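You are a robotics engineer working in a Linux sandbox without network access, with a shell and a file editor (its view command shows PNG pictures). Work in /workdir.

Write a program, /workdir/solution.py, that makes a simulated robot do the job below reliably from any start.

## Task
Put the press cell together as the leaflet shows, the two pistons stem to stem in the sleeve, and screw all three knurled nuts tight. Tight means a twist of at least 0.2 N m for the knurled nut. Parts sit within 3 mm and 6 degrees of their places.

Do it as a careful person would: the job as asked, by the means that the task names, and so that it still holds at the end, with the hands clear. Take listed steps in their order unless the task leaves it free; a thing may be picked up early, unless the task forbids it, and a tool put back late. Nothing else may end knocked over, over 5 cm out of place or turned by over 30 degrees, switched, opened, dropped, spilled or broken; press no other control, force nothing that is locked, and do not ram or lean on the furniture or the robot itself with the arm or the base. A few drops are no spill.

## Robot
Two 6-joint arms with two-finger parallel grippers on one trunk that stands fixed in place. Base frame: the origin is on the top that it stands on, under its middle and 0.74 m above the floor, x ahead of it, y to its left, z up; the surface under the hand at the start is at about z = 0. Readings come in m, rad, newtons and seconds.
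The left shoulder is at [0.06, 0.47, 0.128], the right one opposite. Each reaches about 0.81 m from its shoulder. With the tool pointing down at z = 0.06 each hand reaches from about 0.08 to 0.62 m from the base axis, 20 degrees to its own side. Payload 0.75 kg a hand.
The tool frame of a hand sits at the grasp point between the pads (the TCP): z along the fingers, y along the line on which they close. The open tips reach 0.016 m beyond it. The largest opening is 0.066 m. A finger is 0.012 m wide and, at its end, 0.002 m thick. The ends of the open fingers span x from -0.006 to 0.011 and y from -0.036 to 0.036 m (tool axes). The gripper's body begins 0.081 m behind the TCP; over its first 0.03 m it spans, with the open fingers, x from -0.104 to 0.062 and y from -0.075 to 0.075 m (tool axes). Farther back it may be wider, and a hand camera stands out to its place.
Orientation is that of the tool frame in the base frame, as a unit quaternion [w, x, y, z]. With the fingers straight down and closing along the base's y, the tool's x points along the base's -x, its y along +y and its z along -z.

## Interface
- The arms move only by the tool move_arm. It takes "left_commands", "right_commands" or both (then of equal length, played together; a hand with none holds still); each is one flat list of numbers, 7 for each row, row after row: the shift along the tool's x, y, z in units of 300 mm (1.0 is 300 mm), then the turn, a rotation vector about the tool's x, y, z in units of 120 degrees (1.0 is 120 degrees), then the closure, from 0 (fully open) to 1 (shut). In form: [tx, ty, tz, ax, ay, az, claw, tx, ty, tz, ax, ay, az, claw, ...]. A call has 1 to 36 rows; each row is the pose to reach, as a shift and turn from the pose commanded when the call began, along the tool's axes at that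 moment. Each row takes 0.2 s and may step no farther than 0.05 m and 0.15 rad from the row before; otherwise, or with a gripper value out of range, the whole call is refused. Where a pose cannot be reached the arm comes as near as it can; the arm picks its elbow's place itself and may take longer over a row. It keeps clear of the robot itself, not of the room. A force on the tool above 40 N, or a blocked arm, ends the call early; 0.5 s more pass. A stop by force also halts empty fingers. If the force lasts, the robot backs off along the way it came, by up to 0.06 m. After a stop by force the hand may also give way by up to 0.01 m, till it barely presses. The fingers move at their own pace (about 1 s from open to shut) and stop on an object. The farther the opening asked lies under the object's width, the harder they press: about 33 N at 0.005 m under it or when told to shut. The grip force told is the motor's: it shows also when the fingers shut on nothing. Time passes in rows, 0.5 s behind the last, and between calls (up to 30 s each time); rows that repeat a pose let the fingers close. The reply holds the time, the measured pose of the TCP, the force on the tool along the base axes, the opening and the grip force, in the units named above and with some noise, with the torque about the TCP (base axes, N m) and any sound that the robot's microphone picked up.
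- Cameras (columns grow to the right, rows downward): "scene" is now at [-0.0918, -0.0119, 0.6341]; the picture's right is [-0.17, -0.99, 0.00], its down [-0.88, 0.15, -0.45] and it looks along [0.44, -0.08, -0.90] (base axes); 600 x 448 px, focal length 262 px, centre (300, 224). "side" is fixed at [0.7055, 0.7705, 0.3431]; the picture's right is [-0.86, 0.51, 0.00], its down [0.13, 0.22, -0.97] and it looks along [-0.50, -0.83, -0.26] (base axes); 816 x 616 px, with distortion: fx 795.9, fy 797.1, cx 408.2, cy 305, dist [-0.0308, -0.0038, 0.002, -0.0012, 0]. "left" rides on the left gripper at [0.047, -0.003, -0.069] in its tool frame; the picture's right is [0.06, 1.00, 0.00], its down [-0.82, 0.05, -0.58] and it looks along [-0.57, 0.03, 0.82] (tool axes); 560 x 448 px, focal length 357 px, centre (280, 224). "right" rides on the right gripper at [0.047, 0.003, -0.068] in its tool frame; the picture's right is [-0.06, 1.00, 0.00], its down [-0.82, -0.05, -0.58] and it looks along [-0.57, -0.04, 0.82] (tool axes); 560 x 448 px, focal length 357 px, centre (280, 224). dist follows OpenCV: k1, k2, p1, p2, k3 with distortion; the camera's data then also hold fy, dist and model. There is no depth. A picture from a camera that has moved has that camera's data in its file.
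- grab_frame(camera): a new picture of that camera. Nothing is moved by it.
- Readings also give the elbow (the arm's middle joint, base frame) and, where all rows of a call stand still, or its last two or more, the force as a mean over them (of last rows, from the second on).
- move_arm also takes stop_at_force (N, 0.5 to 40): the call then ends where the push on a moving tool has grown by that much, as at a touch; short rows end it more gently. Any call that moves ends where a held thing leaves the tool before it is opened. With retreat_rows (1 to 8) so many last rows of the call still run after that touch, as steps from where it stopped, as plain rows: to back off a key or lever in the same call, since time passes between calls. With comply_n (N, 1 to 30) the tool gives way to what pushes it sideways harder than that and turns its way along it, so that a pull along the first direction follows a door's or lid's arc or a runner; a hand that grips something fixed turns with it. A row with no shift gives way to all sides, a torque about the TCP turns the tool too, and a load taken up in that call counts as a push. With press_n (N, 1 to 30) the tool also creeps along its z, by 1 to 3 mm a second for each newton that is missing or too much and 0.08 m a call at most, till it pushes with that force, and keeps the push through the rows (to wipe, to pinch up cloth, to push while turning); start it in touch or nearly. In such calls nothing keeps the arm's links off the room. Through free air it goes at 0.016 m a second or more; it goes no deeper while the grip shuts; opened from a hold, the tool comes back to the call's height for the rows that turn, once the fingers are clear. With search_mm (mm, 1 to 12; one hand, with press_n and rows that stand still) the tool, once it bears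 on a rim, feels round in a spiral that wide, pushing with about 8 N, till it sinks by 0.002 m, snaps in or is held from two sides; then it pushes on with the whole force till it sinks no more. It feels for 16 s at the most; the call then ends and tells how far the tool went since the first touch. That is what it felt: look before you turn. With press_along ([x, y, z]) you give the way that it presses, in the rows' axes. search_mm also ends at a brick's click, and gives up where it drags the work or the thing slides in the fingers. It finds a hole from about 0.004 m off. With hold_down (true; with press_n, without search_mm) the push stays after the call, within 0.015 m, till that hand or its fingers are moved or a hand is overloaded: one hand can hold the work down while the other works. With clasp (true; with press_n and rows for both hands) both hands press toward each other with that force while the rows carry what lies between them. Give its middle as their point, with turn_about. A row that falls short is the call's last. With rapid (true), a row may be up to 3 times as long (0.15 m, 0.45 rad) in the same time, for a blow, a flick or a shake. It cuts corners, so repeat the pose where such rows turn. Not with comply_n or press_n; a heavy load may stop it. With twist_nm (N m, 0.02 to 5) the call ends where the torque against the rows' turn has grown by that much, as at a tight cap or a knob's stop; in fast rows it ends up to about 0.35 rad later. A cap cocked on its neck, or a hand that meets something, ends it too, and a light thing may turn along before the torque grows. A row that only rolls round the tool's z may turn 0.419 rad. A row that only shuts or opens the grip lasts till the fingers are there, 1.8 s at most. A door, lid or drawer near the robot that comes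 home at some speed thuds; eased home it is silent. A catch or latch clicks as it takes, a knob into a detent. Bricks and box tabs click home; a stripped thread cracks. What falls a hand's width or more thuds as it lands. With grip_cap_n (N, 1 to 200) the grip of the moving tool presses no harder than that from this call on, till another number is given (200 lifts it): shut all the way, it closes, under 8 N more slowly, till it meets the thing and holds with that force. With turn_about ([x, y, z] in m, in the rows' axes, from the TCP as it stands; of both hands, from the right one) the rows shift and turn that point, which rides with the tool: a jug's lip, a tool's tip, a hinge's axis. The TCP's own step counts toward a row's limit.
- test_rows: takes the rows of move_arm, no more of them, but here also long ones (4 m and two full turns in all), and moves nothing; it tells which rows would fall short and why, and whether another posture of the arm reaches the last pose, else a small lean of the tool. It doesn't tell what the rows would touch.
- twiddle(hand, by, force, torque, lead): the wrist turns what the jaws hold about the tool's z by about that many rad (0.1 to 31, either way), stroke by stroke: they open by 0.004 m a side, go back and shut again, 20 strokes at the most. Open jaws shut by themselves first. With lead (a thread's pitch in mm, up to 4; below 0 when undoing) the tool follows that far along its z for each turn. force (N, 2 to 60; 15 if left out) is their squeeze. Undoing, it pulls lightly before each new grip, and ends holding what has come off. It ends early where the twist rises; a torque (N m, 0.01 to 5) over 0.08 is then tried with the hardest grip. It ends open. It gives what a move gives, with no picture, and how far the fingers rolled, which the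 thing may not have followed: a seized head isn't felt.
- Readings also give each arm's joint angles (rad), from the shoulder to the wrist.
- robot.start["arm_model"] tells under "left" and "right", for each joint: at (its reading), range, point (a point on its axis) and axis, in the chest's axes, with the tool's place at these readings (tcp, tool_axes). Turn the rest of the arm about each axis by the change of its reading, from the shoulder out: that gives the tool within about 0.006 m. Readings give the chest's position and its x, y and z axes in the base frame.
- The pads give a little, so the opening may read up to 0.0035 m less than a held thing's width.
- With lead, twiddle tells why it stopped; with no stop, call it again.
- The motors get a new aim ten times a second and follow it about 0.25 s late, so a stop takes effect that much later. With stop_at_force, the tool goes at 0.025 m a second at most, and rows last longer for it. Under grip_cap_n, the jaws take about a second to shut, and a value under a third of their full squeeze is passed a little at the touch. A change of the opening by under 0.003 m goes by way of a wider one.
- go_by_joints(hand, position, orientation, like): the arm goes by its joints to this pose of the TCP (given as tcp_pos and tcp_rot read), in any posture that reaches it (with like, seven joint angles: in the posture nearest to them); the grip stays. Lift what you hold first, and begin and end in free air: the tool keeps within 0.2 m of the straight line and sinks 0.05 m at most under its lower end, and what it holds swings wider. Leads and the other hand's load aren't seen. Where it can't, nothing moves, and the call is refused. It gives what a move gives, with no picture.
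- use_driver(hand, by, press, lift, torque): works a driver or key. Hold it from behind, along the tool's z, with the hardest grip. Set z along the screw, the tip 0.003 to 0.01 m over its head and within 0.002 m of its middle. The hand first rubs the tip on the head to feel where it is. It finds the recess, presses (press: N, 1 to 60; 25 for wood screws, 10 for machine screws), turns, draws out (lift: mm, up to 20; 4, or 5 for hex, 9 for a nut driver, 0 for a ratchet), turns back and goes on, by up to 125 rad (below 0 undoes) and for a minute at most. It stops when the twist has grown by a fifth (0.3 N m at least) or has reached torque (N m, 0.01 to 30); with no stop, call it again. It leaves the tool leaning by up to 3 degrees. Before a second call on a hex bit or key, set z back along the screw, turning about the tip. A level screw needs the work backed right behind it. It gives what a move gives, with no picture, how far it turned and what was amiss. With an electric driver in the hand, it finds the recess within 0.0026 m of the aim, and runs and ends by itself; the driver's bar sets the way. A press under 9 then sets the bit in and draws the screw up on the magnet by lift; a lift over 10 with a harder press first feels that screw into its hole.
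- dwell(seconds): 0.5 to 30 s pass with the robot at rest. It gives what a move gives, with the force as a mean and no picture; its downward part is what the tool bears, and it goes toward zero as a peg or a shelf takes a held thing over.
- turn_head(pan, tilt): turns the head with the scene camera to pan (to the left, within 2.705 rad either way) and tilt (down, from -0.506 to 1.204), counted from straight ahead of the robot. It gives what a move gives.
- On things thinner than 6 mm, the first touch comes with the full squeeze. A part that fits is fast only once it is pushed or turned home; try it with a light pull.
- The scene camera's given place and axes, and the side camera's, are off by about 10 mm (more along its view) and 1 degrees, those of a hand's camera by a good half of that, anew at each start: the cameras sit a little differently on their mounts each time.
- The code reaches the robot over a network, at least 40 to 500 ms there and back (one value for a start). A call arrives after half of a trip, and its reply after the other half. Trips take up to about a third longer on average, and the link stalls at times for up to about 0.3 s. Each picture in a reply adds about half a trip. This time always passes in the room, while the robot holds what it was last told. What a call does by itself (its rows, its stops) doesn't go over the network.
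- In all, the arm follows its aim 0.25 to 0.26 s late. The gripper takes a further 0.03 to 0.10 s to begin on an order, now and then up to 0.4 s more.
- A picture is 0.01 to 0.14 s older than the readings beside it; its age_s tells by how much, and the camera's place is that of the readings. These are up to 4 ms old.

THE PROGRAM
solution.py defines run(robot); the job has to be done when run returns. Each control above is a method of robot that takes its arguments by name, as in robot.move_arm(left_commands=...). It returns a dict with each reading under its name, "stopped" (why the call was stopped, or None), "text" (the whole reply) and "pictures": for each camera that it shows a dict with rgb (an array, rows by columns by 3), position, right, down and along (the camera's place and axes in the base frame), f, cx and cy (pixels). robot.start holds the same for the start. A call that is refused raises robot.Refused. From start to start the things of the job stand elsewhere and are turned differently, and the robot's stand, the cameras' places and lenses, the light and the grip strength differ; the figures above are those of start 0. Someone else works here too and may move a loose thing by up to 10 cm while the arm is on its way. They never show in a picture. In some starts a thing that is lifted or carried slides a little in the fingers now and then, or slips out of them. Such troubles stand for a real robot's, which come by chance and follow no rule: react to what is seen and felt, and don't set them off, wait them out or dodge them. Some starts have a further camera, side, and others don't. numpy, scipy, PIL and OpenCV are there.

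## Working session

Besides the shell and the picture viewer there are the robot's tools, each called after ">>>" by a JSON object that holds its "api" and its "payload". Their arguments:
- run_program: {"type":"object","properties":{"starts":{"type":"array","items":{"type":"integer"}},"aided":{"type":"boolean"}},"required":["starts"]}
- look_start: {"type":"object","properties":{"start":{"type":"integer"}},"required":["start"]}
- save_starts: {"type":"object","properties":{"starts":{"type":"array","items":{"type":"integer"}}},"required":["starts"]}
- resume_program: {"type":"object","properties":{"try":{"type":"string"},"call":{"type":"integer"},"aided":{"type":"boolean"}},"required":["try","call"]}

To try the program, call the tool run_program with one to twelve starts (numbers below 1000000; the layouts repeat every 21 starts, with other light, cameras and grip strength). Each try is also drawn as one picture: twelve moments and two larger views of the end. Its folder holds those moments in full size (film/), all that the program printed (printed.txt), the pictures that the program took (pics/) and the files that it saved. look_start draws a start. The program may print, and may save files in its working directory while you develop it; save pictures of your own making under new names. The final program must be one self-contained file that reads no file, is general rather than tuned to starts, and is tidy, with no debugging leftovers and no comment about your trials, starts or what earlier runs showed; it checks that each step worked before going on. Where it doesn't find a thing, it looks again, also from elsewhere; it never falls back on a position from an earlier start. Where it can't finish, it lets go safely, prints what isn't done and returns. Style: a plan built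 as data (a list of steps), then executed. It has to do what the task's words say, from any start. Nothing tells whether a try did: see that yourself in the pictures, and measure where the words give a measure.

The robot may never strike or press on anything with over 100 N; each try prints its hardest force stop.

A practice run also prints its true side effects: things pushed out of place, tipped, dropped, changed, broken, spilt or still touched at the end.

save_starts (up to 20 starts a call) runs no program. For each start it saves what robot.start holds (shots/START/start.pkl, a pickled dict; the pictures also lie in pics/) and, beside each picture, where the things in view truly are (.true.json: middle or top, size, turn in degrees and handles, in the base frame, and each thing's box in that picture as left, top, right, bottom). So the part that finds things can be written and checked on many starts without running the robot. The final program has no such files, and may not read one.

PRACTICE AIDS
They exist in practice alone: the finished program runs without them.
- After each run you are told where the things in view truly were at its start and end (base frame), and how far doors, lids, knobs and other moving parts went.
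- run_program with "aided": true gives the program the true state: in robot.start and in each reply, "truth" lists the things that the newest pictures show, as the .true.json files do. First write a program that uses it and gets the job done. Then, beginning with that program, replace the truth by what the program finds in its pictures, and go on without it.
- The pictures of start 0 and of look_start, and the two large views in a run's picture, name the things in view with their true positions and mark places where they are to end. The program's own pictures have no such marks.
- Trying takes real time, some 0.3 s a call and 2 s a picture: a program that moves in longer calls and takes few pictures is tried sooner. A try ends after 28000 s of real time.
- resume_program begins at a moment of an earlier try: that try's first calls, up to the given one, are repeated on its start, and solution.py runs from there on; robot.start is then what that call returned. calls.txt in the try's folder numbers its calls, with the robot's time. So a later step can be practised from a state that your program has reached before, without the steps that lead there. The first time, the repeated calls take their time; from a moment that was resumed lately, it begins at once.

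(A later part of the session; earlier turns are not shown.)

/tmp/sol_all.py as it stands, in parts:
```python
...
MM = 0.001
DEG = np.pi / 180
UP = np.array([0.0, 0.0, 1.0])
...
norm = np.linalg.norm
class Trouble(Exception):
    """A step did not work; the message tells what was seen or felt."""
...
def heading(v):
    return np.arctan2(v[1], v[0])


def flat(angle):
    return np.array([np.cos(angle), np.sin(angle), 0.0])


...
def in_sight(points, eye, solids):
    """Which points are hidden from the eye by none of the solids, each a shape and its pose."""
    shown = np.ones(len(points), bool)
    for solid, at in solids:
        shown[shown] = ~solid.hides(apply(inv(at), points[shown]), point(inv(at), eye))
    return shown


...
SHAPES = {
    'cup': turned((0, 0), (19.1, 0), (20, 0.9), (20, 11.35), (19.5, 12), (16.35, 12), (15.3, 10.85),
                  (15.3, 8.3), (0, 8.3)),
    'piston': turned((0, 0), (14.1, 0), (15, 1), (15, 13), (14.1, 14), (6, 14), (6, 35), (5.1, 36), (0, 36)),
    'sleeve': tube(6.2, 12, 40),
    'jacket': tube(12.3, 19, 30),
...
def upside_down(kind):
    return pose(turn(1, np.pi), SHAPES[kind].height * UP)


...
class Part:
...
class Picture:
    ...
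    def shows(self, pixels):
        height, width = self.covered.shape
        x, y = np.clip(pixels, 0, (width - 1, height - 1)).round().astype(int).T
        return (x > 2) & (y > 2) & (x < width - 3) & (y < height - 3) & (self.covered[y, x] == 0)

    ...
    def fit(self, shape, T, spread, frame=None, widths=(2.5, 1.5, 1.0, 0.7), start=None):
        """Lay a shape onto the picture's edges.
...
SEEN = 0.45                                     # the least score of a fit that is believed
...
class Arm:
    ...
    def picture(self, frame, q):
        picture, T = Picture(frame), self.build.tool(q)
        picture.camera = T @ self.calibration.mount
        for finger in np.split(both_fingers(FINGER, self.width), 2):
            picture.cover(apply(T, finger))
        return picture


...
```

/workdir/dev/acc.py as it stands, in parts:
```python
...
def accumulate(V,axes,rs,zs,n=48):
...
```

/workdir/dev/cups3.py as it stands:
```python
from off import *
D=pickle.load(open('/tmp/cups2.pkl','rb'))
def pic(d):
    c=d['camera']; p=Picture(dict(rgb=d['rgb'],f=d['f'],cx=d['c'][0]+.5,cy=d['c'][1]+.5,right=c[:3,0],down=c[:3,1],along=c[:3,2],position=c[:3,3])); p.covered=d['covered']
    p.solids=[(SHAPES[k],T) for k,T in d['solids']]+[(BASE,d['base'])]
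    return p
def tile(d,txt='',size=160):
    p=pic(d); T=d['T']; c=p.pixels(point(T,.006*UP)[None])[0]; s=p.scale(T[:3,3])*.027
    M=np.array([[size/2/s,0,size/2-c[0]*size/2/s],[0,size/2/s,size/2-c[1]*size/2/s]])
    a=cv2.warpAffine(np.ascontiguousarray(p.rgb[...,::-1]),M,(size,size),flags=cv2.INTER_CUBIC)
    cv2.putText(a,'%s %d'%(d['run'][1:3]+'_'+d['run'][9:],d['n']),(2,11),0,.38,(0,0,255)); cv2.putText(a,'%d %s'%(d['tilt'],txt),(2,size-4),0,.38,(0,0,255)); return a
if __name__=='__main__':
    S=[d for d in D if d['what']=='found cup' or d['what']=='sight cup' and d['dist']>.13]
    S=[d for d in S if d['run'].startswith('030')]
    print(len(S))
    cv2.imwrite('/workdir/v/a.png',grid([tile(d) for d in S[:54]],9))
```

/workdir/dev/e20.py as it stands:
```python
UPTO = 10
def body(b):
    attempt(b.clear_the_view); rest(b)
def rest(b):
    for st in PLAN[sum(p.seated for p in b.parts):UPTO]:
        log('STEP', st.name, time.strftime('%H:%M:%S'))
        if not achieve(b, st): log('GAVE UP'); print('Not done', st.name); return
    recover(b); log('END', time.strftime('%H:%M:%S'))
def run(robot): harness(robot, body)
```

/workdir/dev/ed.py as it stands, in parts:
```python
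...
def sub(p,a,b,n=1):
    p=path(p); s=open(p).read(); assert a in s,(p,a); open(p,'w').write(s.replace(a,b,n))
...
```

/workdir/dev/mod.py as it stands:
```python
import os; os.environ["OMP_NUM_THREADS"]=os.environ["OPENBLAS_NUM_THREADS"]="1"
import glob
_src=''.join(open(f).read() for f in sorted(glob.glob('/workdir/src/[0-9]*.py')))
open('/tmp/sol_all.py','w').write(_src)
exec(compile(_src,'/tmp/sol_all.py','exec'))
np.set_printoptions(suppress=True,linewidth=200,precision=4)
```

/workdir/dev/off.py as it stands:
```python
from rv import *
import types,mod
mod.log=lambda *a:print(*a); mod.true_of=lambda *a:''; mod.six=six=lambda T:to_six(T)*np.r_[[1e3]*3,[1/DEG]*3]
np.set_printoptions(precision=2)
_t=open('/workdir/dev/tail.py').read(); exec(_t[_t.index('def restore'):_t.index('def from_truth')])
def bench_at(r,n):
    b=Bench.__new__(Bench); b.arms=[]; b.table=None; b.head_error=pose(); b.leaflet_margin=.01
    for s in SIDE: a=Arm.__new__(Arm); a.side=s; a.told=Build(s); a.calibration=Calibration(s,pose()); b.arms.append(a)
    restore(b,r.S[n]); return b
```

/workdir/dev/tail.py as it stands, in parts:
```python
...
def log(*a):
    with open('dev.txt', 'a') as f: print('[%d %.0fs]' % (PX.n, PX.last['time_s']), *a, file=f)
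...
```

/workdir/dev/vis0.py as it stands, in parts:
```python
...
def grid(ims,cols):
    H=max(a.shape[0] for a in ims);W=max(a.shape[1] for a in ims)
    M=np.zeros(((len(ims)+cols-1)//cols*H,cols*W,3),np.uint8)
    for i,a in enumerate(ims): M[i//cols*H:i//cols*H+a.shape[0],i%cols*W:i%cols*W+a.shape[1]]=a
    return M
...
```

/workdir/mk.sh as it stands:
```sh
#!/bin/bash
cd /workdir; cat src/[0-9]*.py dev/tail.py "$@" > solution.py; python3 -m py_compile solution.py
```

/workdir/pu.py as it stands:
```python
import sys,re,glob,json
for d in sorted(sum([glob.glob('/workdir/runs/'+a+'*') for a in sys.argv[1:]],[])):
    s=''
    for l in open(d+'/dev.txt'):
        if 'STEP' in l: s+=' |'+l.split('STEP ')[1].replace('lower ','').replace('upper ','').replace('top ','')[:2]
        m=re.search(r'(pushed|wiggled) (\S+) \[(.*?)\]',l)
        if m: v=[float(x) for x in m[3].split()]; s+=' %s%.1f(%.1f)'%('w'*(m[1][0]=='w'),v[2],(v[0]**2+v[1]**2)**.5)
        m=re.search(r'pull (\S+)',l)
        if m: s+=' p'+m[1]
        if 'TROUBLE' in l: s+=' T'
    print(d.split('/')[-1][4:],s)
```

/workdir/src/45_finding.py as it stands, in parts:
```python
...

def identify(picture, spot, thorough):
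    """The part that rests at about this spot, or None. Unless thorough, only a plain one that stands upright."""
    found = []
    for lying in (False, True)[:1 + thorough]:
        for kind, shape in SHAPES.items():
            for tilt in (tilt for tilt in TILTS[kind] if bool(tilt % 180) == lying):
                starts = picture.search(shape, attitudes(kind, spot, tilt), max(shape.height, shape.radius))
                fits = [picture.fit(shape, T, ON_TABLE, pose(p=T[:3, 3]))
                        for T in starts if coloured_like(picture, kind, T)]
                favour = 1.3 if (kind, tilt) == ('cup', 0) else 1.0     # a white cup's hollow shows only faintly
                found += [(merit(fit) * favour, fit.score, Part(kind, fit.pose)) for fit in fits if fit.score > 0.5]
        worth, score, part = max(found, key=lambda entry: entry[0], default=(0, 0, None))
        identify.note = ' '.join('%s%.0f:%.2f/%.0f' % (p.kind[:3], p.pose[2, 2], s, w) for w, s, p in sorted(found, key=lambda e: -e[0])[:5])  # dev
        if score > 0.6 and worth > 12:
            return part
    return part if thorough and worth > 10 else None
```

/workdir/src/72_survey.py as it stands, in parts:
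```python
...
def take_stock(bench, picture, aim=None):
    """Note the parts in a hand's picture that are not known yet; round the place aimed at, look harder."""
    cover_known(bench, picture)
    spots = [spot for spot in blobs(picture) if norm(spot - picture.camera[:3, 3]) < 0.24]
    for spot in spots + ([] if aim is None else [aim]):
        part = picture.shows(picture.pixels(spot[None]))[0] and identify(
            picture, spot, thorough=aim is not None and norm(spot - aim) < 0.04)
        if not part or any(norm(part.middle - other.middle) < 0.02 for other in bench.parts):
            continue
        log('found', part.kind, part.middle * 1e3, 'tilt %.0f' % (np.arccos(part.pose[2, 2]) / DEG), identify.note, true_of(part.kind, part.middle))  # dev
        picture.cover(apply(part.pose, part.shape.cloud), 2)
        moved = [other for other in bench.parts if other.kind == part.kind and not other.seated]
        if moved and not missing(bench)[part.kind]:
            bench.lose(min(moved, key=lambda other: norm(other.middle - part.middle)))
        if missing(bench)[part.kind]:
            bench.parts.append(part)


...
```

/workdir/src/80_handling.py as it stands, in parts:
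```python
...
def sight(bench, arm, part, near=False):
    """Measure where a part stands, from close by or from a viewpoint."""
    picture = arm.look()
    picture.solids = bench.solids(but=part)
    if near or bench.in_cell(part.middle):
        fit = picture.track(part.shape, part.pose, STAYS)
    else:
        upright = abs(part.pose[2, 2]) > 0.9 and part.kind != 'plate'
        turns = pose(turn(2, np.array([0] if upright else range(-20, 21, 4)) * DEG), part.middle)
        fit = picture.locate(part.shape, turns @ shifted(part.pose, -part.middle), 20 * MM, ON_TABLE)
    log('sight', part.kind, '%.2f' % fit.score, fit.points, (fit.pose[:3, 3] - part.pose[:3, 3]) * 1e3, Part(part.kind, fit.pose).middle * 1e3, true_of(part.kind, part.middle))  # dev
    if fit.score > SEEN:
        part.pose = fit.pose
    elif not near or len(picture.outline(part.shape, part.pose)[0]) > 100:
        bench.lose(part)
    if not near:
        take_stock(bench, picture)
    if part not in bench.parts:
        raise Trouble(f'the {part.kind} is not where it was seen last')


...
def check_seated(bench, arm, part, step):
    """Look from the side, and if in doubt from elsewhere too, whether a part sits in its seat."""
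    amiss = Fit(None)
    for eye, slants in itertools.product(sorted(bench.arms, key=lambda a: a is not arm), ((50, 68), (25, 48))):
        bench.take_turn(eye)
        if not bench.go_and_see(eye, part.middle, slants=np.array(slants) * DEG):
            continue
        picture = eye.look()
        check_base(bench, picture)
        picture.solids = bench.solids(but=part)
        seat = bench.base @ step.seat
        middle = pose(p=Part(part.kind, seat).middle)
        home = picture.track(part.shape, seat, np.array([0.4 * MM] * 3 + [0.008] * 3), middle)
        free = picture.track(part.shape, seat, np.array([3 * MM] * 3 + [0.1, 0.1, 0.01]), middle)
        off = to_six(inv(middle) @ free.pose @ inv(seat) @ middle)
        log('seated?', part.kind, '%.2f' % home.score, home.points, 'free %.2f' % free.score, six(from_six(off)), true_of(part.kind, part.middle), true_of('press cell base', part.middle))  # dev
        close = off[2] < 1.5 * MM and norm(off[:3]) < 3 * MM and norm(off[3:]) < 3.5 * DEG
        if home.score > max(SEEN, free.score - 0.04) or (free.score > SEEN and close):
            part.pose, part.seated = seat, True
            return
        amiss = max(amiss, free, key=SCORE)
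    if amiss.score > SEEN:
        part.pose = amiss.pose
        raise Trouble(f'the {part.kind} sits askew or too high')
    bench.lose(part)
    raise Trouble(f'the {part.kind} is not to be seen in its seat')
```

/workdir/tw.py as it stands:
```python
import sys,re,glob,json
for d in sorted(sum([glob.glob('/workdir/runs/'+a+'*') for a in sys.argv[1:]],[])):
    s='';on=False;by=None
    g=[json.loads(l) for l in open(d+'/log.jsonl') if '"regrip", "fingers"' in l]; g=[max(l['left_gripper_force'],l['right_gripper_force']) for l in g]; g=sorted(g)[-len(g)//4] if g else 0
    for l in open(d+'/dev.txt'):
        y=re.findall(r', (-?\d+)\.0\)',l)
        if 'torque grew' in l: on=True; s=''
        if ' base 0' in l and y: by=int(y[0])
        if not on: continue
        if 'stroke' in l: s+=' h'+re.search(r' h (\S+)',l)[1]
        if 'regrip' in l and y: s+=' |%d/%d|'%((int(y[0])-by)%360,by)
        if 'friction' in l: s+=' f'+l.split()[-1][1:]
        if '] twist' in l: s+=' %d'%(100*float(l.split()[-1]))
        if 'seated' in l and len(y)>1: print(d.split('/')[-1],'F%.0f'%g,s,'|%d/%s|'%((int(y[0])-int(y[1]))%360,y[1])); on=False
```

View /workdir/v/a.png

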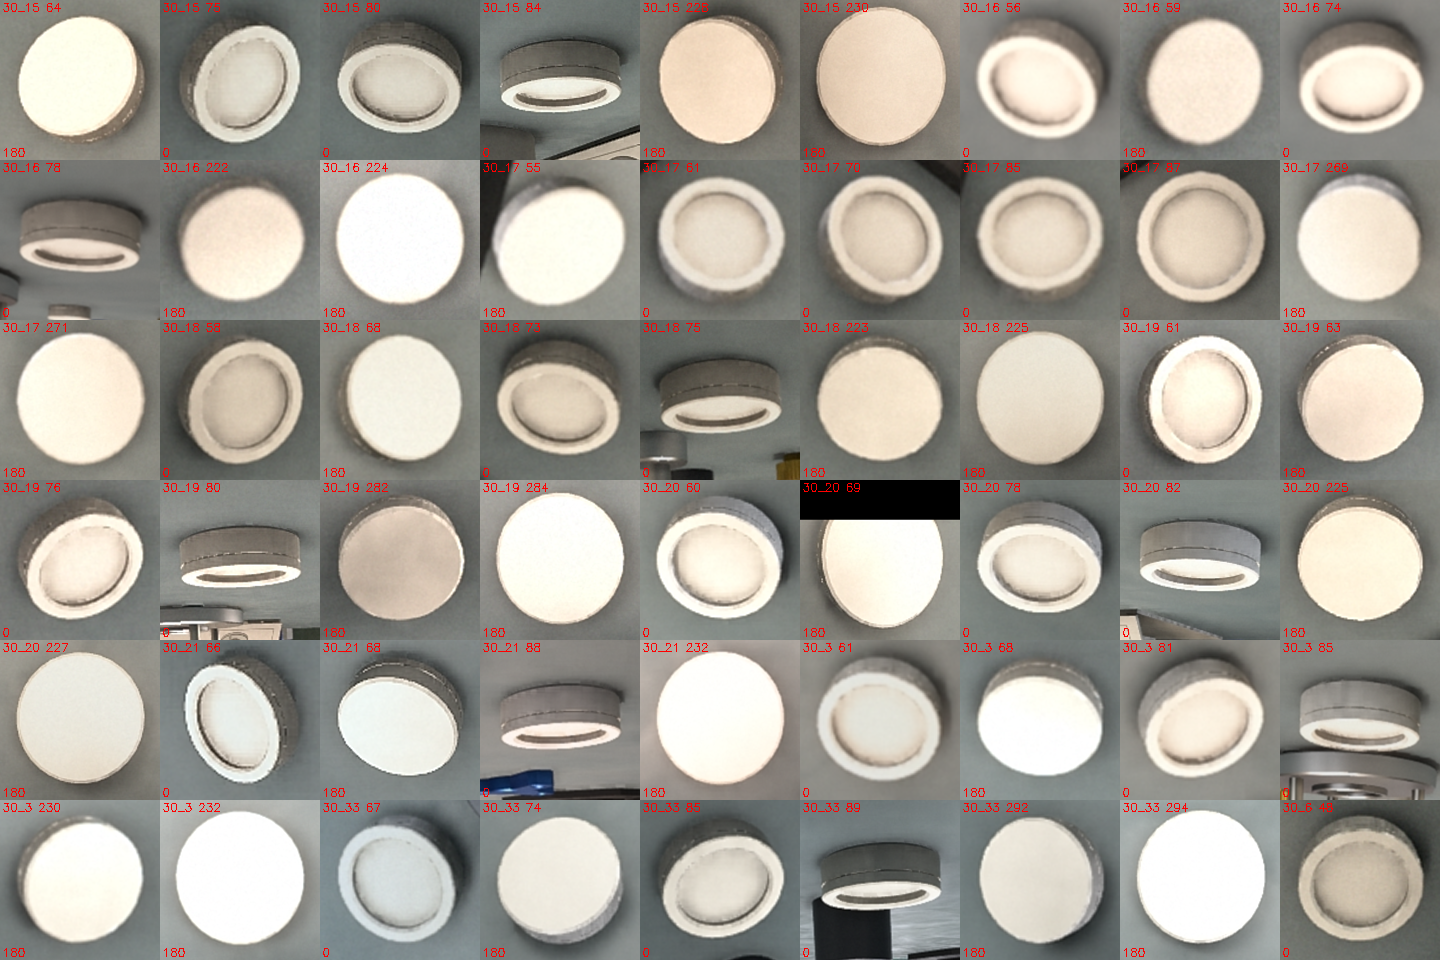

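```bash
cd /workdir/dev && cat > cups4.py <<'E'
from cups3 import *
def hollow(picture, at):
    face = Part('cup', at).middle + SHAPES['cup'].height / 2 * UP
    away = heading(face - picture.camera[:3, 3])
    points = np.array([face + r * flat(away + a) for a in np.linspace(-0.9, 0.9, 15) for r in np.arange(4, 19.6, 0.4) * MM])
    pixels = picture.pixels(points)
    shown = (picture.shows(pixels) & in_sight(points, picture.camera[:3, 3], picture.solids)).reshape(15, -1).all(1)
    if shown.sum()<5: return None
    tone = np.log(cv2.remap(picture.tone, pixels.reshape(15, -1, 2).astype(np.float32), None, cv2.INTER_LINEAR).mean(2)[shown])
    banks = np.minimum(np.maximum.accumulate(tone, 1), np.maximum.accumulate(tone[:, ::-1], 1)[:, ::-1])
    return np.median((banks - tone).max(1))
for d in D:
    p=pic(d); d['h']=hollow(p,d['pose']); v=p.camera[:3,3]-d['T'][:3,3]; d['sl']=np.arccos(v[2]/norm(v))/DEG
for what in ('found cup','sight cup','hold cup','seated? cup'):
  for up in (1,0):
    S=[d for d in D if d['what']==what and (d['tilt']<90)==up]; h=np.array([d['h'] for d in S if d['h'] is not None])
    print(what,up,len(S),len(h),np.round(np.percentile(h,[0,2,10,50,90,98,100])*100,1) if len(h) else '')
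U=sorted([d for d in D if d['h'] is not None and d['tilt']<90 and d['what']!='hold cup'],key=lambda d:d['h'])[:18]
N=sorted([d for d in D if d['h'] is not None and d['tilt']>90 and d['what']!='hold cup'],key=lambda d:-d['h'])[:9]
cv2.imwrite('/workdir/v/a.png',grid([tile(d,'%.3f sl%d'%(d['h'],d['sl'])) for d in U+N],9))
print([(d['n'],d['h']) for d in D if d['run']=='030_start9' and d['n'] in (55,275,277,279)])
E
timeout 400 python3 cups4.py
```

```text
found cup 1 30 30 [17.1 17.7 18.5 25.7 32.3 36.4 40.5]
found cup 0 28 28 [0.  0.1 0.1 0.3 0.6 0.7 0.7]
sight cup 1 108 104 [ 0.   0.   0.1 15.2 31.9 39.  40.9]
sight cup 0 82 82 [0.  0.1 0.1 0.3 0.7 2.3 3.9]
hold cup 1 188 118 [ 0.   0.   0.   0.5 25.6 33.  36.1]
hold cup 0 84 81 [0.1 0.2 0.4 1.1 4.4 6.9 8.5]
seated? cup 1 8 7 [22.5 22.9 24.2 30.2 35.9 37.3 37.7]
seated? cup 0 28 28 [0.1 0.1 0.1 0.2 0.4 0.4 0.4]
[(55, np.float32(0.28928137)), (275, np.float32(0.19807434)), (277, np.float32(0.24713516)), (279, np.float32(0.24731636))]
```

View /workdir/v/a.png

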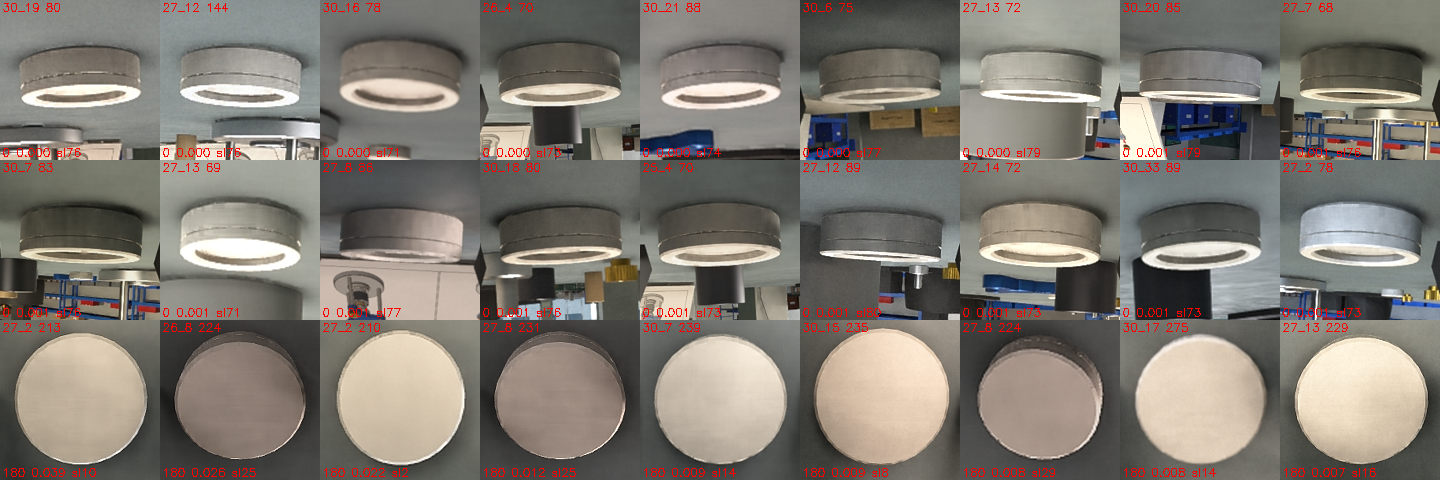

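```bash
cd /workdir/dev && cat ed.py && python3 - <<'E'
from ed import *
sub('45','''def identify(picture, spot, thorough):''','''def right_way_up(picture, kind, at):
    """A fitted pose, turned over if it is that of a standing cup whose top face says otherwise:
    an open one shows its far wall as a dark band between floor and rim."""
    eye, face = picture.camera[:3, 3], Part(kind, at).middle + SHAPES[kind].height / 2 * UP
    if kind != 'cup' or abs(at[2, 2]) < 0.9:
        return at
    rays = np.array([face + r * flat(heading(face - eye) + a)
                     for a in np.linspace(-0.9, 0.9, 15) for r in np.arange(-6, 19, 0.4) * MM])
    pixels = picture.pixels(rays).astype(np.float32)
    shown = (picture.shows(pixels) & in_sight(rays, eye, picture.solids)).reshape(15, -1).all(1)
    if shown.sum() < 5:
        return at
    tone = np.log(cv2.remap(picture.tone, pixels.reshape(15, -1, 2)[shown], None, cv2.INTER_LINEAR).mean(2))
    banks = np.minimum(np.maximum.accumulate(tone, 1), np.maximum.accumulate(tone[:, ::-1], 1)[:, ::-1])
    hollow = np.median((banks - tone).max(1)) > 0.07
    log('    hollow %.3f' % np.median((banks - tone).max(1)), 'FLIPPED' if hollow != (at[2, 2] > 0) else '')  # dev
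    return at if hollow == (at[2, 2] > 0) else at @ upside_down(kind)


def identify(picture, spot, thorough):''')
sub('72','''        log('found', part.kind''','''        part.pose = right_way_up(picture, part.kind, part.pose)
        log('found', part.kind''')
E
cd .. && ./mk.sh dev/e20.py && cd dev && cat dv.py | head -20 && cat > cups5.py <<'E'
from cups3 import *
import mod
for d in D:
    p=pic(d); L=[]; mod.log=lambda *a:L.append(a); right_way_up(p,'cup',d['pose']); d['h']=float(L[0][0].split()[1]) if L else None; v=p.camera[:3,3]-d['T'][:3,3]; d['sl']=np.arccos(v[2]/norm(v))/DEG
for lo,hi in ((0,10),(10,20),(20,30),(30,45),(45,55),(55,65),(65,70),(70,75),(75,90)):
  for up in (1,0):
    S=[d for d in D if d['what']!='hold cup' and lo<=d['sl']<hi and (d['tilt']<90)==up]; h=np.array([d['h'] for d in S if d['h'] is not None])
    print(lo,hi,up,len(S),len(h),np.round(np.percentile(h,[0,10,50,90,100])*100,1) if len(h) else '')
E
timeout 400 python3 cups5.py
```

```text
import glob
def path(p): return glob.glob(f'/workdir/src/{p}*.py')[0]
def sub(p,a,b,n=1):
    p=path(p); s=open(p).read(); assert a in s,(p,a); open(p,'w').write(s.replace(a,b,n))
def between(p,a,b,new):
    p=path(p); s=open(p).read(); i=s.index(a); j=s.index(b,i) if b else len(s); open(p,'w').write(s[:i]+new+s[j:])
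def add(p,new): open(path(p),'a').write(new)
from mod import *
import json,glob,os,pickle,lib0,vis0
from vis0 import grid
def data(f):
    d=json.load(open(f[:-4]+'.json')); d['rgb']=np.ascontiguousarray(cv2.imread(f)[:,:,::-1]); return d
def overlay(pic,items,sc=2,around=None,half=70,gamma=1.0):
    a=(255*(pic.rgb[:,:,::-1]/255.)**gamma).astype(np.uint8); x0=y0=0
    if around is not None:
        c=pic.pixels(np.array(around)[None])[0].astype(int); c=np.clip(c,0,[559,447]); a=np.pad(a,((half,half),(half,half),(0,0)))[c[1]:c[1]+2*half,c[0]:c[0]+2*half]; x0,y0=c-half
    a=cv2.resize(a,None,fx=sc,fy=sc,interpolation=cv2.INTER_CUBIC)
    for shape,T,col in items:
        for x,y in (pic.outline(shape,T,3)[1]-(x0,y0)+.5)*sc-.5: cv2.circle(a,(int(round(x)),int(round(y))),0 if sc<2.5 else 1,col,-1)
    return a
0 10 1 6 6 [13.8 14.  14.6 24.3 24.7]
0 10 0 32 32 [0.1 0.2 0.4 0.7 1.8]
10 20 1 4 4 [18.  18.9 21.4 27.2 29.5]
10 20 0 22 22 [0.2 0.3 0.6 1.4 1.9]
20 30 1 20 19 [16.1 18.2 25.8 29.7 33.6]
20 30 0 45 45 [0.  0.2 0.5 1.3 2.6]
30 45 1 52 51 [18.6 21.8 28.2 34.7 41.3]
30 45 0 13 13 [0.1 0.1 0.5 0.8 1.4]
45 55 1 6 5 [23.  24.7 28.3 31.3 31.3]
45 55 0 19 19 [0.1 0.2 0.3 0.5 0.5]
55 65 1 3 3 [28.2 29.8 36.3 38.5 39.1]
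55 65 0 7 7 [0.1 0.1 0.3 0.3 0.4]
65 70 1 14 14 [25.6 30.3 33.6 45.6 47.5]
65 70 0 0 0 
70 75 1 17 16 [ 2.7  3.8 30.7 39.8 45.1]
70 75 0 0 0 
75 90 1 24 23 [ 0.1  0.2  1.2  4.2 10.3]
75 90 0 0 0 
```

```bash
cd /workdir/dev && python3 - <<'E'
from ed import *
sub('45','''    if kind != 'cup' or abs(at[2, 2]) < 0.9:
        return at''','''    if kind != 'cup' or abs(at[2, 2]) < 0.9 or (eye - face)[2] < 0.37 * norm(eye - face):
        return at''')
sub('80','''    if fit.score > SEEN:
        part.pose = fit.pose
    elif not near''','''    if fit.score > SEEN:
        part.pose = right_way_up(picture, part.kind, fit.pose)
        if part.pose is not fit.pose:
            raise Trouble(f'the {part.kind} stands the other way up than it seemed')
    elif not near''')
sub('80','''            part.pose, part.seated = seat, True
            return
''','''            part.pose = right_way_up(picture, part.kind, seat)
            part.seated = part.pose is seat
            if not part.seated:
                raise Trouble(f'the {part.kind} sits the wrong way up')
            return
''')
E
cd .. && cat src/85_screw.py src/60_arm.py; python3 tw.py 030 | tail -40
```

```text
# ---------------------------------------------------------------- screwing a nut on

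LEAD = 1.25 * MM / (2 * np.pi)                  # how far a nut sinks for each rad
THREAD = 7.8 * MM                               # how far over its seat a nut takes the thread
SNUG = 0.12                                     # N m by which the twist grows when a nut meets the plate
TIGHT = 0.2                                     # N m
WRIST_FRICTION = 0.03                           # N m that the wrist's reading holds at the least


class Screwing(Seating):
    """A nut that is turned down its stud, stroke by stroke."""

    def __init__(self, bench, arm, step):
        super().__init__(bench, arm, step)
        self.height = np.clip(self.offset[2], 0, THREAD)        # how far the nut still has to go

    def reckon(self):
        """Count turns from where the hand is now."""
        turned = inv(self.bench.base @ self.seat) @ self.arm.tool @ self.arm.hold
        self.seat = self.seat @ pose(turn(2, heading(turned[:3, 0])))

    def span(self, sign):
        """How far the hand can turn on (sign 1) or back (-1) about the stud."""
        room, spins, q = self.bench.room(self.arm), sign * np.arange(0, 6, 0.1), [self.arm.q]
        T = self.above(self.offset[2], spins)
        for tool in T:
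            q.append(self.arm.build.joints_near(tool, q[-1]))
        free = turnable(room, self.above(0.0, spins), np.array(q[1:]), self.arm.grip)
        return spins[np.argmin([*free[3:], False]) + 2] if free[3] else 0.0

    def spin(self, angle, start, end, swivel, **options):
        """Turn about the stud, going from one height to another."""
        shares = np.linspace(0, 1, int(abs(angle) / swivel) + 2)[1:]
        goals = [self.above(start + (end - start) * share, angle * share) for share in shares]
        reply = self.arm.glide(*goals, stride=0.1, swivel=0.44, rapid=True, **options)
        self.reckon()
        return reply

    def stroke(self, angle, swivel):
        """Turn the nut on with a light push; whether it came up against something."""
        height = self.offset[2] - 2 * MM
        stopped = self.spin(angle, height, height - LEAD * angle, swivel, twist_nm=SNUG)['stopped']
        self.height = max(0.0, self.height - LEAD * angle)
        log('stroke %.1f' % angle, 'h %.1f' % (self.height * 1e3), self.offset * 1e3, 'w %.1f' % (self.arm.width * 1e3))  # dev
        return bool(stopped)

    def start(self):
        """Set the nut on its stud and turn it; whether it then withstands a light pull."""
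        self.arm.glide(self.above(self.entry + 8 * MM))
        self.spin(self.span(-1), self.entry + 8 * MM, self.entry + 5 * MM, 0.35)
        self.line_up()
        if self.lower(self.entry - 6 * MM, 2 * MM) > THREAD + 0.7 * MM:
            self.wiggle(self.entry - 6 * MM)
        self.height = THREAD
        self.stroke(self.span(1), 0.2)
        before = self.offset[2]
        self.arm.glide(shifted(self.arm.tool, 4.5 * MM * UP), stride=1.6 * MM)
        log('pull %.1f' % ((self.offset[2] - before) * 1e3), self.offset * 1e3)  # dev
        self.part.threaded = self.offset[2] < before + 2.7 * MM
        return self.part.threaded

    def turn_back(self, most):
        self.arm.ease()
        self.arm.fingers(self.arm.grip.width + 10 * MM)
        self.arm.hold = self.arm.grip.hold
        self.reckon()
        self.spin(max(-most, self.span(-1)), self.height, self.height, 0.35)

    def regrip(self, most):
        """Open, turn back, and close on the middle of the nut."""
        arm = self.arm
        self.turn_back(most)
        self.part.pose = shifted(self.bench.base @ self.seat, self.height * UP)
        check_base(self.bench, arm.look())
        arm.settle(self.above(self.height), point(arm.hold, self.nose), (0.6 * MM, 1.2 * MM), tries=2)
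        arm.fingers(0.0)
        log('regrip', self.offset * 1e3, 'w %.1f' % (arm.width * 1e3), true_of('nut', self.part.middle))  # dev
        check_grip(arm)

    def run_down(self):
        """Turn the nut in long strokes until it comes up against the plate."""
        for _ in range(50):
            self.regrip(2 * np.pi)
            angle = self.span(1)
            if self.stroke(angle, 0.35 if self.height - LEAD * angle > 0.5 * MM else 0.14):
                return
        raise Trouble('the nut turns and turns without coming to a stop')

    def twists(self, angle):
        """Turn on in small steps; the twist that the wrist reads after each."""
        for spin in np.arange(0.1, min(angle, max(0.1, self.span(1))) + 0.05, 0.1):
            q = self.arm.build.joints_near(self.above(self.height - 2 * MM, spin), self.arm.q)
            moment = self.arm.play([self.arm.order(q)])[f'{self.arm.side}_moment']
            yield -self.arm.tool[:3, 2] @ moment

    def tighten(self):
        """Pull the nut up, a little at a time since the fingers slip; the twist that was reached twice."""
        self.turn_back(0.8)
        friction = max(WRIST_FRICTION, np.median(list(self.twists(0.4))))       # felt with open fingers
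        felt, base = [0.0, 0.0], self.bench.base
        log('friction %.3f' % friction)  # dev
        for _ in range(8):
            self.regrip(0.8)
            if abs(to_six(inv(base) @ self.bench.base)[5]) > 8 * DEG:       # the whole cell turns along
                break
            for twist in self.twists(0.6):
                felt.append(twist - friction)
                log('twist %.2f' % felt[-1])  # dev
                if sorted(felt)[-2] > 1.15 * TIGHT:
                    return sorted(felt)[-2]
            if max(felt) < SNUG / 2:
                self.run_down()
        return sorted(felt)[-2]


def screw(bench, arm, step):
    """Start the held nut on its stud, run it down and pull it tight."""
    nut = Screwing(bench, arm, step)
    if not nut.part.threaded:
        nut.arrive()
        if not any(nut.start() for _ in range(4)):
            raise Trouble('the nut does not take the thread')
    nut.run_down()
    nut.part.twist = nut.tighten()
    let_go(arm, SPARE / 2)
    arm.rise()
    log('TIGHT %.2f' % nut.part.twist)  # dev


# ---------------------------------------------------------------- moving an arm

SAG = np.array([0, 3.1, 1.5, 9.5, 7.5, 10]) * 1e-3          # rad that a joint gives to 1 N m
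STICK = np.array([3.8, 9, 8.5, 3.8, 3.8, 3.8]) * 1e-3       # rad by which friction holds a joint back
STICK_UNDER_LOAD = np.array([0, 1.45, 0, 0, 0, 0]) * 1e-3   # and more of it for each N m
PARKED = np.array([0.2, -0.6, 1.7, 0, 1.7, 0])


class Arm:
    """One arm, moved by joint postures and by true tool poses."""

    def __init__(self, robot, side):
        self.robot, self.side, self.told = robot, side, Build(side)
        self.read(robot.start)
        frame = robot.grab_frame(camera=side)['pictures'][side]
        self.calibration = Calibration(side, inv(self.told.tool(self.q)) @ Picture(frame).camera)
        self.aim = None                         # the posture last commanded
        self.opening = OPEN                     # the opening last commanded
        self.part = self.grip = None            # what is in the fingers, and how it was taken
        self.hold = None                        # its pose in the tool frame
        self.free_height = 0.0                  # the height from which the tool last went down to its work

    @property
    def build(self):
        return self.calibration.build

    @property
    def tool(self):
        return self.build.tool(self.q)

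    def balls(self, width):
        """Balls (x, y, z, radius) in the tool frame that contain the hand and what it holds."""
        balls = [HAND_BALLS, both_fingers(FINGER_BALLS, width)]
        if self.part:
            cloud = apply(self.hold, self.part.shape.cloud[::6])
            balls.append(np.c_[cloud, np.full(len(cloud), 5 * MM)])
        return np.vstack(balls)

    def read(self, reply):
        w, x, y, z = reply[f'{self.side}_tcp_rot']
        T = pose(Rotation.from_quat([x, y, z, w]).as_matrix(), reply[f'{self.side}_tcp_pos'])
        self.q = self.told.joints_near(T, np.delete(reply[f'{self.side}_joint angles'], 2))
        self.width = reply[f'{self.side}_grip_width']
        return reply

    def call(self, control, aim, may_stop=False, **arguments):
        """Make a call that is to end with this posture commanded, and check that it does."""
        self.aim = None
        try:
            reply = self.read(control(**arguments))
        except self.robot.Refused as refusal:
            raise Trouble(f'a move of the {self.side} arm was refused: {refusal}') from refusal
        if reply['stopped']:
            if not may_stop:
                raise Trouble(f"the {self.side} arm was {reply['stopped']}")
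        elif 'out of reach' in reply['text'] or np.abs(self.q - aim).max() > 0.2:
            log('SHORT', [v for k, v in reply.items() if 'out of reach' in k], self.q * 100, aim * 100)  # dev
            raise Trouble(f'the {self.side} arm did not get to the posture asked for')
        else:
            self.aim = aim
        return reply

    def order(self, q, step=0.0):
        """The posture to command so that the joints, coming by this step, end at q."""
        load = self.told.weight_torques(q)
        return q - SAG * load + (STICK + STICK_UNDER_LOAD * np.abs(load)) * np.clip(step / 0.001, -1, 1)

    def step_to(self, q):
        """Go a short way by the joints, which also makes the command known again."""
        aim = self.order(q)
        T = self.told.tool(aim)
        x, y, z, w = Rotation.from_matrix(T[:3, :3]).as_quat()
        self.call(self.robot.go_by_joints, aim, hand=self.side, position=T[:3, 3].tolist(),
                  orientation=[w, x, y, z], like=np.insert(aim, 2, 0).tolist())

    def play(self, postures, opening=None, **options):
        """Send postures as rows; the reply of the last call."""
        if self.aim is None:
            self.step_to(self.q)
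        if opening is not None:
            self.opening = opening
        for some in np.split(np.array(postures), range(36, len(postures), 36)):
            moves = to_six(inv(self.told.tool(self.aim)) @ self.told.tool(some))
            rows = np.c_[moves[:, :3] / 0.3, moves[:, 3:] / (120 * DEG), np.full(len(some), 1 - self.opening / OPEN)]
            reply = self.call(self.robot.move_arm, some[-1], 'twist_nm' in options,
                              **{f'{self.side}_commands': rows.ravel().tolist()}, **options)
            if reply['stopped']:
                break
        return reply

    def follow(self, way, opening=None):
        """Go briskly through joint postures."""
        postures = [way[0]]
        for a, b in zip(way, way[1:]):
            if a[4] * b[4] < 0 or abs(a[4]) < BENT / 2:         # rows lose their way at a straight wrist
                self.play(self.order(np.array(postures)), opening)
                self.step_to(b)
                postures = [b]
            else:
                T = self.told.tool(np.linspace(a, b, 21))
                pace = norm(to_six(inv(T[:-1]) @ T[1:]).reshape(-1, 2, 3), axis=2).max(0) * 20
                rows = int(max(pace[0] / 0.04, pace[1] / 0.13, np.abs(b - a).max() / 0.2)) + 1
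                postures += list(np.linspace(a, b, rows + 1)[1:])
        orders = self.order(np.array(postures))
        self.play([*orders, *[self.order(way[-1], way[-1] - way[-2])] * 2, orders[-1]], opening)

    def glide(self, *goals, stride=12 * MM, swivel=0.09, **options):
        """Take the tool along straight lines through true poses, by stride (m) and swivel (rad) a row."""
        postures, T = [self.q], self.tool
        for goal in goals:
            move = to_six(inv(T) @ goal)
            rows = int(max(norm(move[:3]) / stride, norm(move[3:]) / swivel)) + 1
            for k in range(rows):
                postures.append(self.build.joints_near(T @ from_six(move * (k + 1) / rows), postures[-1]))
            T = goal
        steps = np.diff(postures, axis=0)
        if joint_room(np.array(postures[1:])).min() < 0 or np.abs(steps).max() > 0.5:
            raise Trouble(f'the {self.side} arm cannot follow a straight line here')
        orders = self.order(np.array(postures[1:]), steps * 2)
        return self.play([*orders, orders[-1], orders[-1], self.order(postures[-1])], **options)

    def settle(self, goal, about=TIP, within=(0.4 * MM, 1.0 * MM), tries=3):
        """Nudge the fewest joints that bring a point of the tool to where it is at the goal pose."""
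        weight = 1 / np.array([within[0], within[0], within[1], 0.01, 0.01, 0.015])
        for _ in range(tries):
            points, axes, T = self.build.chain(self.q)
            miss = np.r_[point(goal, about) - point(T, about), rotvec(goal[:3, :3] @ T[:3, :3].T)] * weight
            if norm(miss) < 1.5:
                break
            effect = np.c_[np.cross(axes, point(T, about) - points), axes].T * weight[:, None]
            options = []
            for used in itertools.product((0, 1), repeat=6):
                J = effect * used
                step = np.linalg.solve(J.T @ J + 100 * np.eye(6), J.T @ miss)
                scatter = J * np.array([1, 2.5, 1.5, 1.5, 1.5, 1.5]) * 1e-3
                options.append((norm(J @ step - miss)**2 + (scatter**2).sum(), step))
            step = min(options, key=lambda option: option[0])[1]
            if not step.any():
                break
            self.play([self.order(self.q + step, step)] * 3 + [self.order(self.q + step)])
        return point(self.tool, about) - point(goal, about)

    def rise(self):
        """Go straight up towards free air, as far as the arm can."""
        for height in np.arange(self.free_height - self.tool[2, 3], 5 * MM, -5 * MM):
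            goal = shifted(self.tool, height * UP)
            if comfortable(self.build.joints_near(goal, self.q), 0.0):
                self.glide(goal, stride=20 * MM)
                break

    def ease(self):
        """Stop pushing against what the hand touches."""
        self.play([self.order(self.q)] * 2)

    def fingers(self, opening):
        self.play([self.order(self.q) if self.aim is None else self.aim], opening)

    def look(self):
        """A picture of the hand's camera with its true pose, the fingers left out."""
        self.frame = self.robot.grab_frame(camera=self.side)['pictures'][self.side]
        return self.picture(self.frame, self.q)

    def picture(self, frame, q):
        picture, T = Picture(frame), self.build.tool(q)
        picture.camera = T @ self.calibration.mount
        for finger in np.split(both_fingers(FINGER, self.width), 2):
            picture.cover(apply(T, finger))
        return picture
030_start15 F24  h0.0 f.030 |84/-15| 22 14 15 23 22 16 |80/-15| 11 27 |80/-15|
030_start15 F24  h0.0 f.030 |64/-15| 11 27 25 |58/-15|
030_start15 F24  h0.0 f.030 |26/-13| 10 28 22 12 15 31 |20/-13|
030_start16 F33  h0.0 f.035 |164/162| 7 12 25 32 |157/162|
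030_start16 F33  h0.0 f.030 |290/161| 18 20 28 35 |286/161|
030_start16 F33  h0.0 f.030 |352/159| 28 27 |349/159|
030_start17 F29  h0.0 f.030 |279/93| 28 28 |276/93|
030_start17 F29  h0.0 f.030 |64/93| 34 23 |60/93|
030_start17 F29  h0.0 f.030 |235/92| 21 27 18 21 16 30 |233/86|
030_start18 F32  h0.0 f.030 |352/149| 34 27 |351/149|
030_start18 F32  h0.0 f.030 |278/150| 18 26 27 |271/150|
030_start18 F32  h0.0 f.030 |140/149| 8 25 30 |134/149|
030_start19 F29  h0.0 f.030 |303/137| 23 30 |302/137|
030_start19 F29  h0.0 f.030 |225/139| 9 26 24 |222/139|
030_start19 F29  h0.0 f.030 |89/139| 22 22 14 21 31 30 |88/139|
030_start20 F33  h0.0 f.030 |28/133| 22 40 34 |17/133|
030_start20 F33  h0.0 f.030 |1/131| 26 28 |358/131|
030_start20 F33  h0.0 f.030 |253/132| 27 38 |246/132|
030_start21 F33  h0.0 f.030 |330/61| 28 38 |322/61|
030_start21 F33  h0.0 f.040 |133/61| 33 32 |130/61|
030_start21 F33  h0.0 f.030 |193/60| 28 33 |185/60|
030_start3 F30  h0.0 f.030 |354/-58| 12 9 22 21 15 18 |353/-58| 24 21 15 9 19 23 |352/-58|
030_start3 F30  h0.0 f.035 |60/-59| 25 18 8 11 28 |57/-59|
030_start3 F30  h0.0 f.030 |200/-60| 25 30 |193/-60|
030_start33 F30  h0.0 f.030 |71/-90| 19 30 33 |61/-90|
030_start33 F30  h0.0 f.030 |32/-93| 20 33 33 |22/-93|
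030_start33 F30  h0.1 f.033 |15/-93| 28 26 |9/-94|
030_start6 F24  h0.0 f.040 |304/99| 27 28 |303/99|
030_start6 F24  h0.0 f.045 |68/98| 25 21 15 24 |67/98|
030_start6 F24  h0.0 f.030 |171/98| 16 25 19 13 24 |169/98|
030_start7 F33  h0.0 f.030 |117/-78| 33 27 |113/-78|
030_start7 F33  h0.0 f.030 |303/-78| 27 27 |296/-78|
030_start7 F33  h0.0 f.030 |168/-80| 17 28 19 16 22 35 |163/-80|
030_start9 F28  h0.0 f.030 |235/49| 20 17 16 11 27 19 |233/49| 19 7 9 27 |233/49|
030_start9 F28  h0.0 f.030 |234/48| 18 7 4 18 23 11 |232/48| 14 33 36 |231/48|
030_start9 F28  h0.0 f.030 |138/48| 22 20 11 25 30 |137/48|
```

```bash
cd /workdir && python3 pu.py 030 | tail -14 | cut -c1-260; cat > /tmp/n.py <<'E'
import json,glob,numpy as np
from scipy.spatial.transform import Rotation as R
for d in sorted(glob.glob('/workdir/runs/030_*')):
    L=[json.loads(l) for l in open(d+'/log.jsonl')]; o=[]
    for l in L:
        if 'twists' in l['by']:
            s='left' if 'left_commands' in l['kw'] else 'right'
            if l[s+'_grip_width']>.03:
                w,x,y,z=l[s+'_tcp_rot']; o.append(-R.from_quat([x,y,z,w]).as_matrix()[:,2]@l[s+'_moment'])
    b=[t for l in L for t in l.get('truth',[]) if t['name']=='press cell base']
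    print(d[-10:],np.round(np.array(o)*100).astype(int),'base moved',np.round((np.array(b[-1]['centre'])-b[0]['centre'])*1e3),b[-1]['yaw']-b[0]['yaw'])
E
python3 /tmp/n.py
```

```text
start15  |cu -0.3(0.1) |pi -0.6(1.0) |sl 12.3(0.9) -0.1(0.6) |ja 29.0(0.6) -0.0(2.0) |pi 11.6(1.0) 0.6(1.6) |cu -0.8(1.0) |pl 18.6(0.3) w12.4(0.5) 1.2(0.6) |nu 6.6(0.6) p2.0 |nu 6.6(0.8) p0.0 |nu 7.4(0.3) p1.4
start16  |cu 1.3(1.2) |pi -0.7(0.4) |sl 14.0(0.6) -0.4(0.1) |ja 31.2(0.9) -0.7(0.6) |pi 7.6(0.9) -0.5(0.2) |cu -0.5(0.3) |pl 11.6(0.6) 0.2(0.4) |nu 5.8(0.8) p1.5 |nu 6.4(0.2) p2.4 |nu T T 6.2(0.5) p1.2
start17  |cu T -0.3(0.3) |pi -2.4(0.3) |sl 13.6(0.1) -0.7(0.5) |ja 30.9(0.5) -0.8(0.4) |pi 10.6(0.6) -0.2(0.8) |cu -0.8(0.4) |pl 10.4(1.1) -0.1(0.8) |nu 5.4(1.1) p1.7 |nu 6.6(0.4) p1.1 |nu 7.1(0.4) p0.8
start18  |cu -0.1(0.6) |pi -0.3(1.0) |sl 12.9(1.0) -0.2(0.5) |ja 30.9(0.2) -0.6(1.1) |pi 8.4(0.2) -0.1(0.9) |cu -1.0(0.1) |pl 13.3(1.0) 1.2(0.3) |nu 6.7(0.0) p0.2 |nu 5.8(1.7) p0.3 |nu 6.4(0.4) p0.7
start19  |cu 2.6(1.2) w0.2(1.3) |pi -1.2(1.2) |sl 12.3(0.8) -0.7(0.4) |ja 28.5(1.3) -0.6(0.6) |pi T 8.0(1.0) 2.5(2.2) |cu -0.8(0.6) |pl 12.3(0.4) 1.0(0.0) |nu 5.9(1.0) p0.9 |nu 6.4(0.2) p0.4 |nu 6.7(0.4) p0.6
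start20  |cu 0.3(1.3) |pi -0.8(0.4) |sl 13.2(1.7) -0.1(0.2) |ja 30.5(0.8) -0.5(0.9) |pi 7.0(1.5) -0.3(1.3) |cu -0.8(1.7) |pl 11.0(1.2) 1.0(0.1) |nu 6.6(0.7) p1.9 |nu 6.4(0.9) p1.7 |nu 6.3(0.5) p1.2
start21  |cu -0.1(0.8) |pi -0.6(0.6) |sl 14.0(0.6) -0.3(0.5) |ja 31.1(2.1) -0.4(0.6) |pi 9.6(0.6) -0.1(0.2) |cu -1.0(0.4) |pl 11.6(0.5) 0.1(0.5) |nu 7.5(0.9) p0.7 |nu 6.5(0.7) p0.4 |nu 6.8(0.9) p1.5
start3  |cu 1.0(1.3) |pi -0.6(1.1) |sl 13.5(0.6) -0.7(1.1) |ja 33.5(0.5) -0.4(0.6) |pi 7.4(1.7) -0.1(0.8) |cu -0.8(0.6) |pl 11.6(0.7) 0.9(0.3) |nu 6.6(0.5) p2.3 |nu 6.5(0.9) p0.3 |nu 6.7(0.9) p1.3
start33  |cu 3.4(1.8) w1.1(1.9) |pi 2.0(2.2) |sl 13.3(0.7) -0.4(1.5) |ja T T 39.5(1.1) w39.4(1.5) 39.0(1.5) w39.2(1.4) 28.2(0.4) -0.4(0.4) |pi 7.4(1.6) -0.2(0.7) |cu -0.2(0.6) |pl 10.7(1.0) 0.4(1.0) |nu 5.5(0.5) p0.5 |nu 7.2(0.1) p0.4 |nu 6.5(0.5) p0.2
start6  |cu 0.7(0.5) |pi -1.4(0.7) |sl 13.5(0.8) -0.8(0.5) |ja 30.8(0.3) -2.2(1.2) |pi 9.5(0.6) -0.7(1.0) |cu -1.4(0.9) |pl 12.7(0.3) 0.8(0.5) |nu 4.7(0.7) p2.6 |nu 6.2(0.0) p1.4 |nu 6.0(0.6) p1.4
start7  |cu 2.0(1.1) w1.1(0.9) |pi 0.8(0.5) |sl 13.9(1.1) -0.3(0.4) |ja 28.3(0.2) -0.5(1.6) |pi 7.0(1.3) -0.5(1.2) |cu -0.5(0.4) |pl 12.3(0.4) 0.5(0.2) |nu 6.6(0.9) p0.1 |nu 6.5(0.9) p1.5 |nu 6.3(0.1) p0.6
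start9  |cu 1.3(2.1) |pi T T -0.1(2.5) |sl 11.2(1.8) -0.1(2.5) |ja 30.7(1.4) -0.9(0.4) |pi 8.8(0.2) -0.5(0.5) |cu 4.0(3.2) w4.6(1.8) 3.8(3.5) w4.2(1.2) 4.4(2.5) w4.7(1.3) T 4.0(4.2) w4.3(4.8) 3.6(4.1) w4.1(5.1) 3.6(3.7) w3.7(3.8) T 3.4(1.8) w3.5(2.8) 3.3(1.2) 
30_start15 [0 4 4 2 6 1 5 1 8 0 1 1] base moved [-7.  4.  0.] -4.0
30_start16 [ 5  2  2  6  1  5  7 -1  0  0  2  3] base moved [-2. -5.  0.] -1.0
30_start17 [ 1  1  7 -1  1  2  2  3  5  4 -1  2] base moved [-8. -2.  0.] -3.0
30_start18 [ 1  4 -3  4  9  2  1  0  1  3  2  7] base moved [ 1. -1.  0.] -1.0
30_start19 [ 0  2  0  8  0 -2  2  5 -1  2 -1  2] base moved [-1.  2.  0.] 2.0
30_start20 [0 4 4 2 1 3 3 1 2 2 0 0] base moved [-2.  5.  0.] -2.0
30_start21 [ 2 -2  0  5  3  5  3  5  5 -1  1  3] base moved [-2. -2.  0.] 0.0
030_start3 [3 0 6 1 0 3 5 5 3 4 1 3] base moved [-3. -1.  0.] -3.0
30_start33 [ 0  3  2  1 -1  0  3 -1  1  3  1  5] base moved [-3.  2.  0.] -5.0
030_start6 [ 1  1  4  4  5  5  1  2  3 -2  1 -2] base moved [-4. -2.  0.] -2.0
030_start7 [3 0 1 2 1 2 4 1 2 2 3 0] base moved [ 0. -4.  0.] -3.0
030_start9 [ 0  2 -1  0  2  8  1  2 -3  3  4  1] base moved [-3. -1.  0.] -2.0
```

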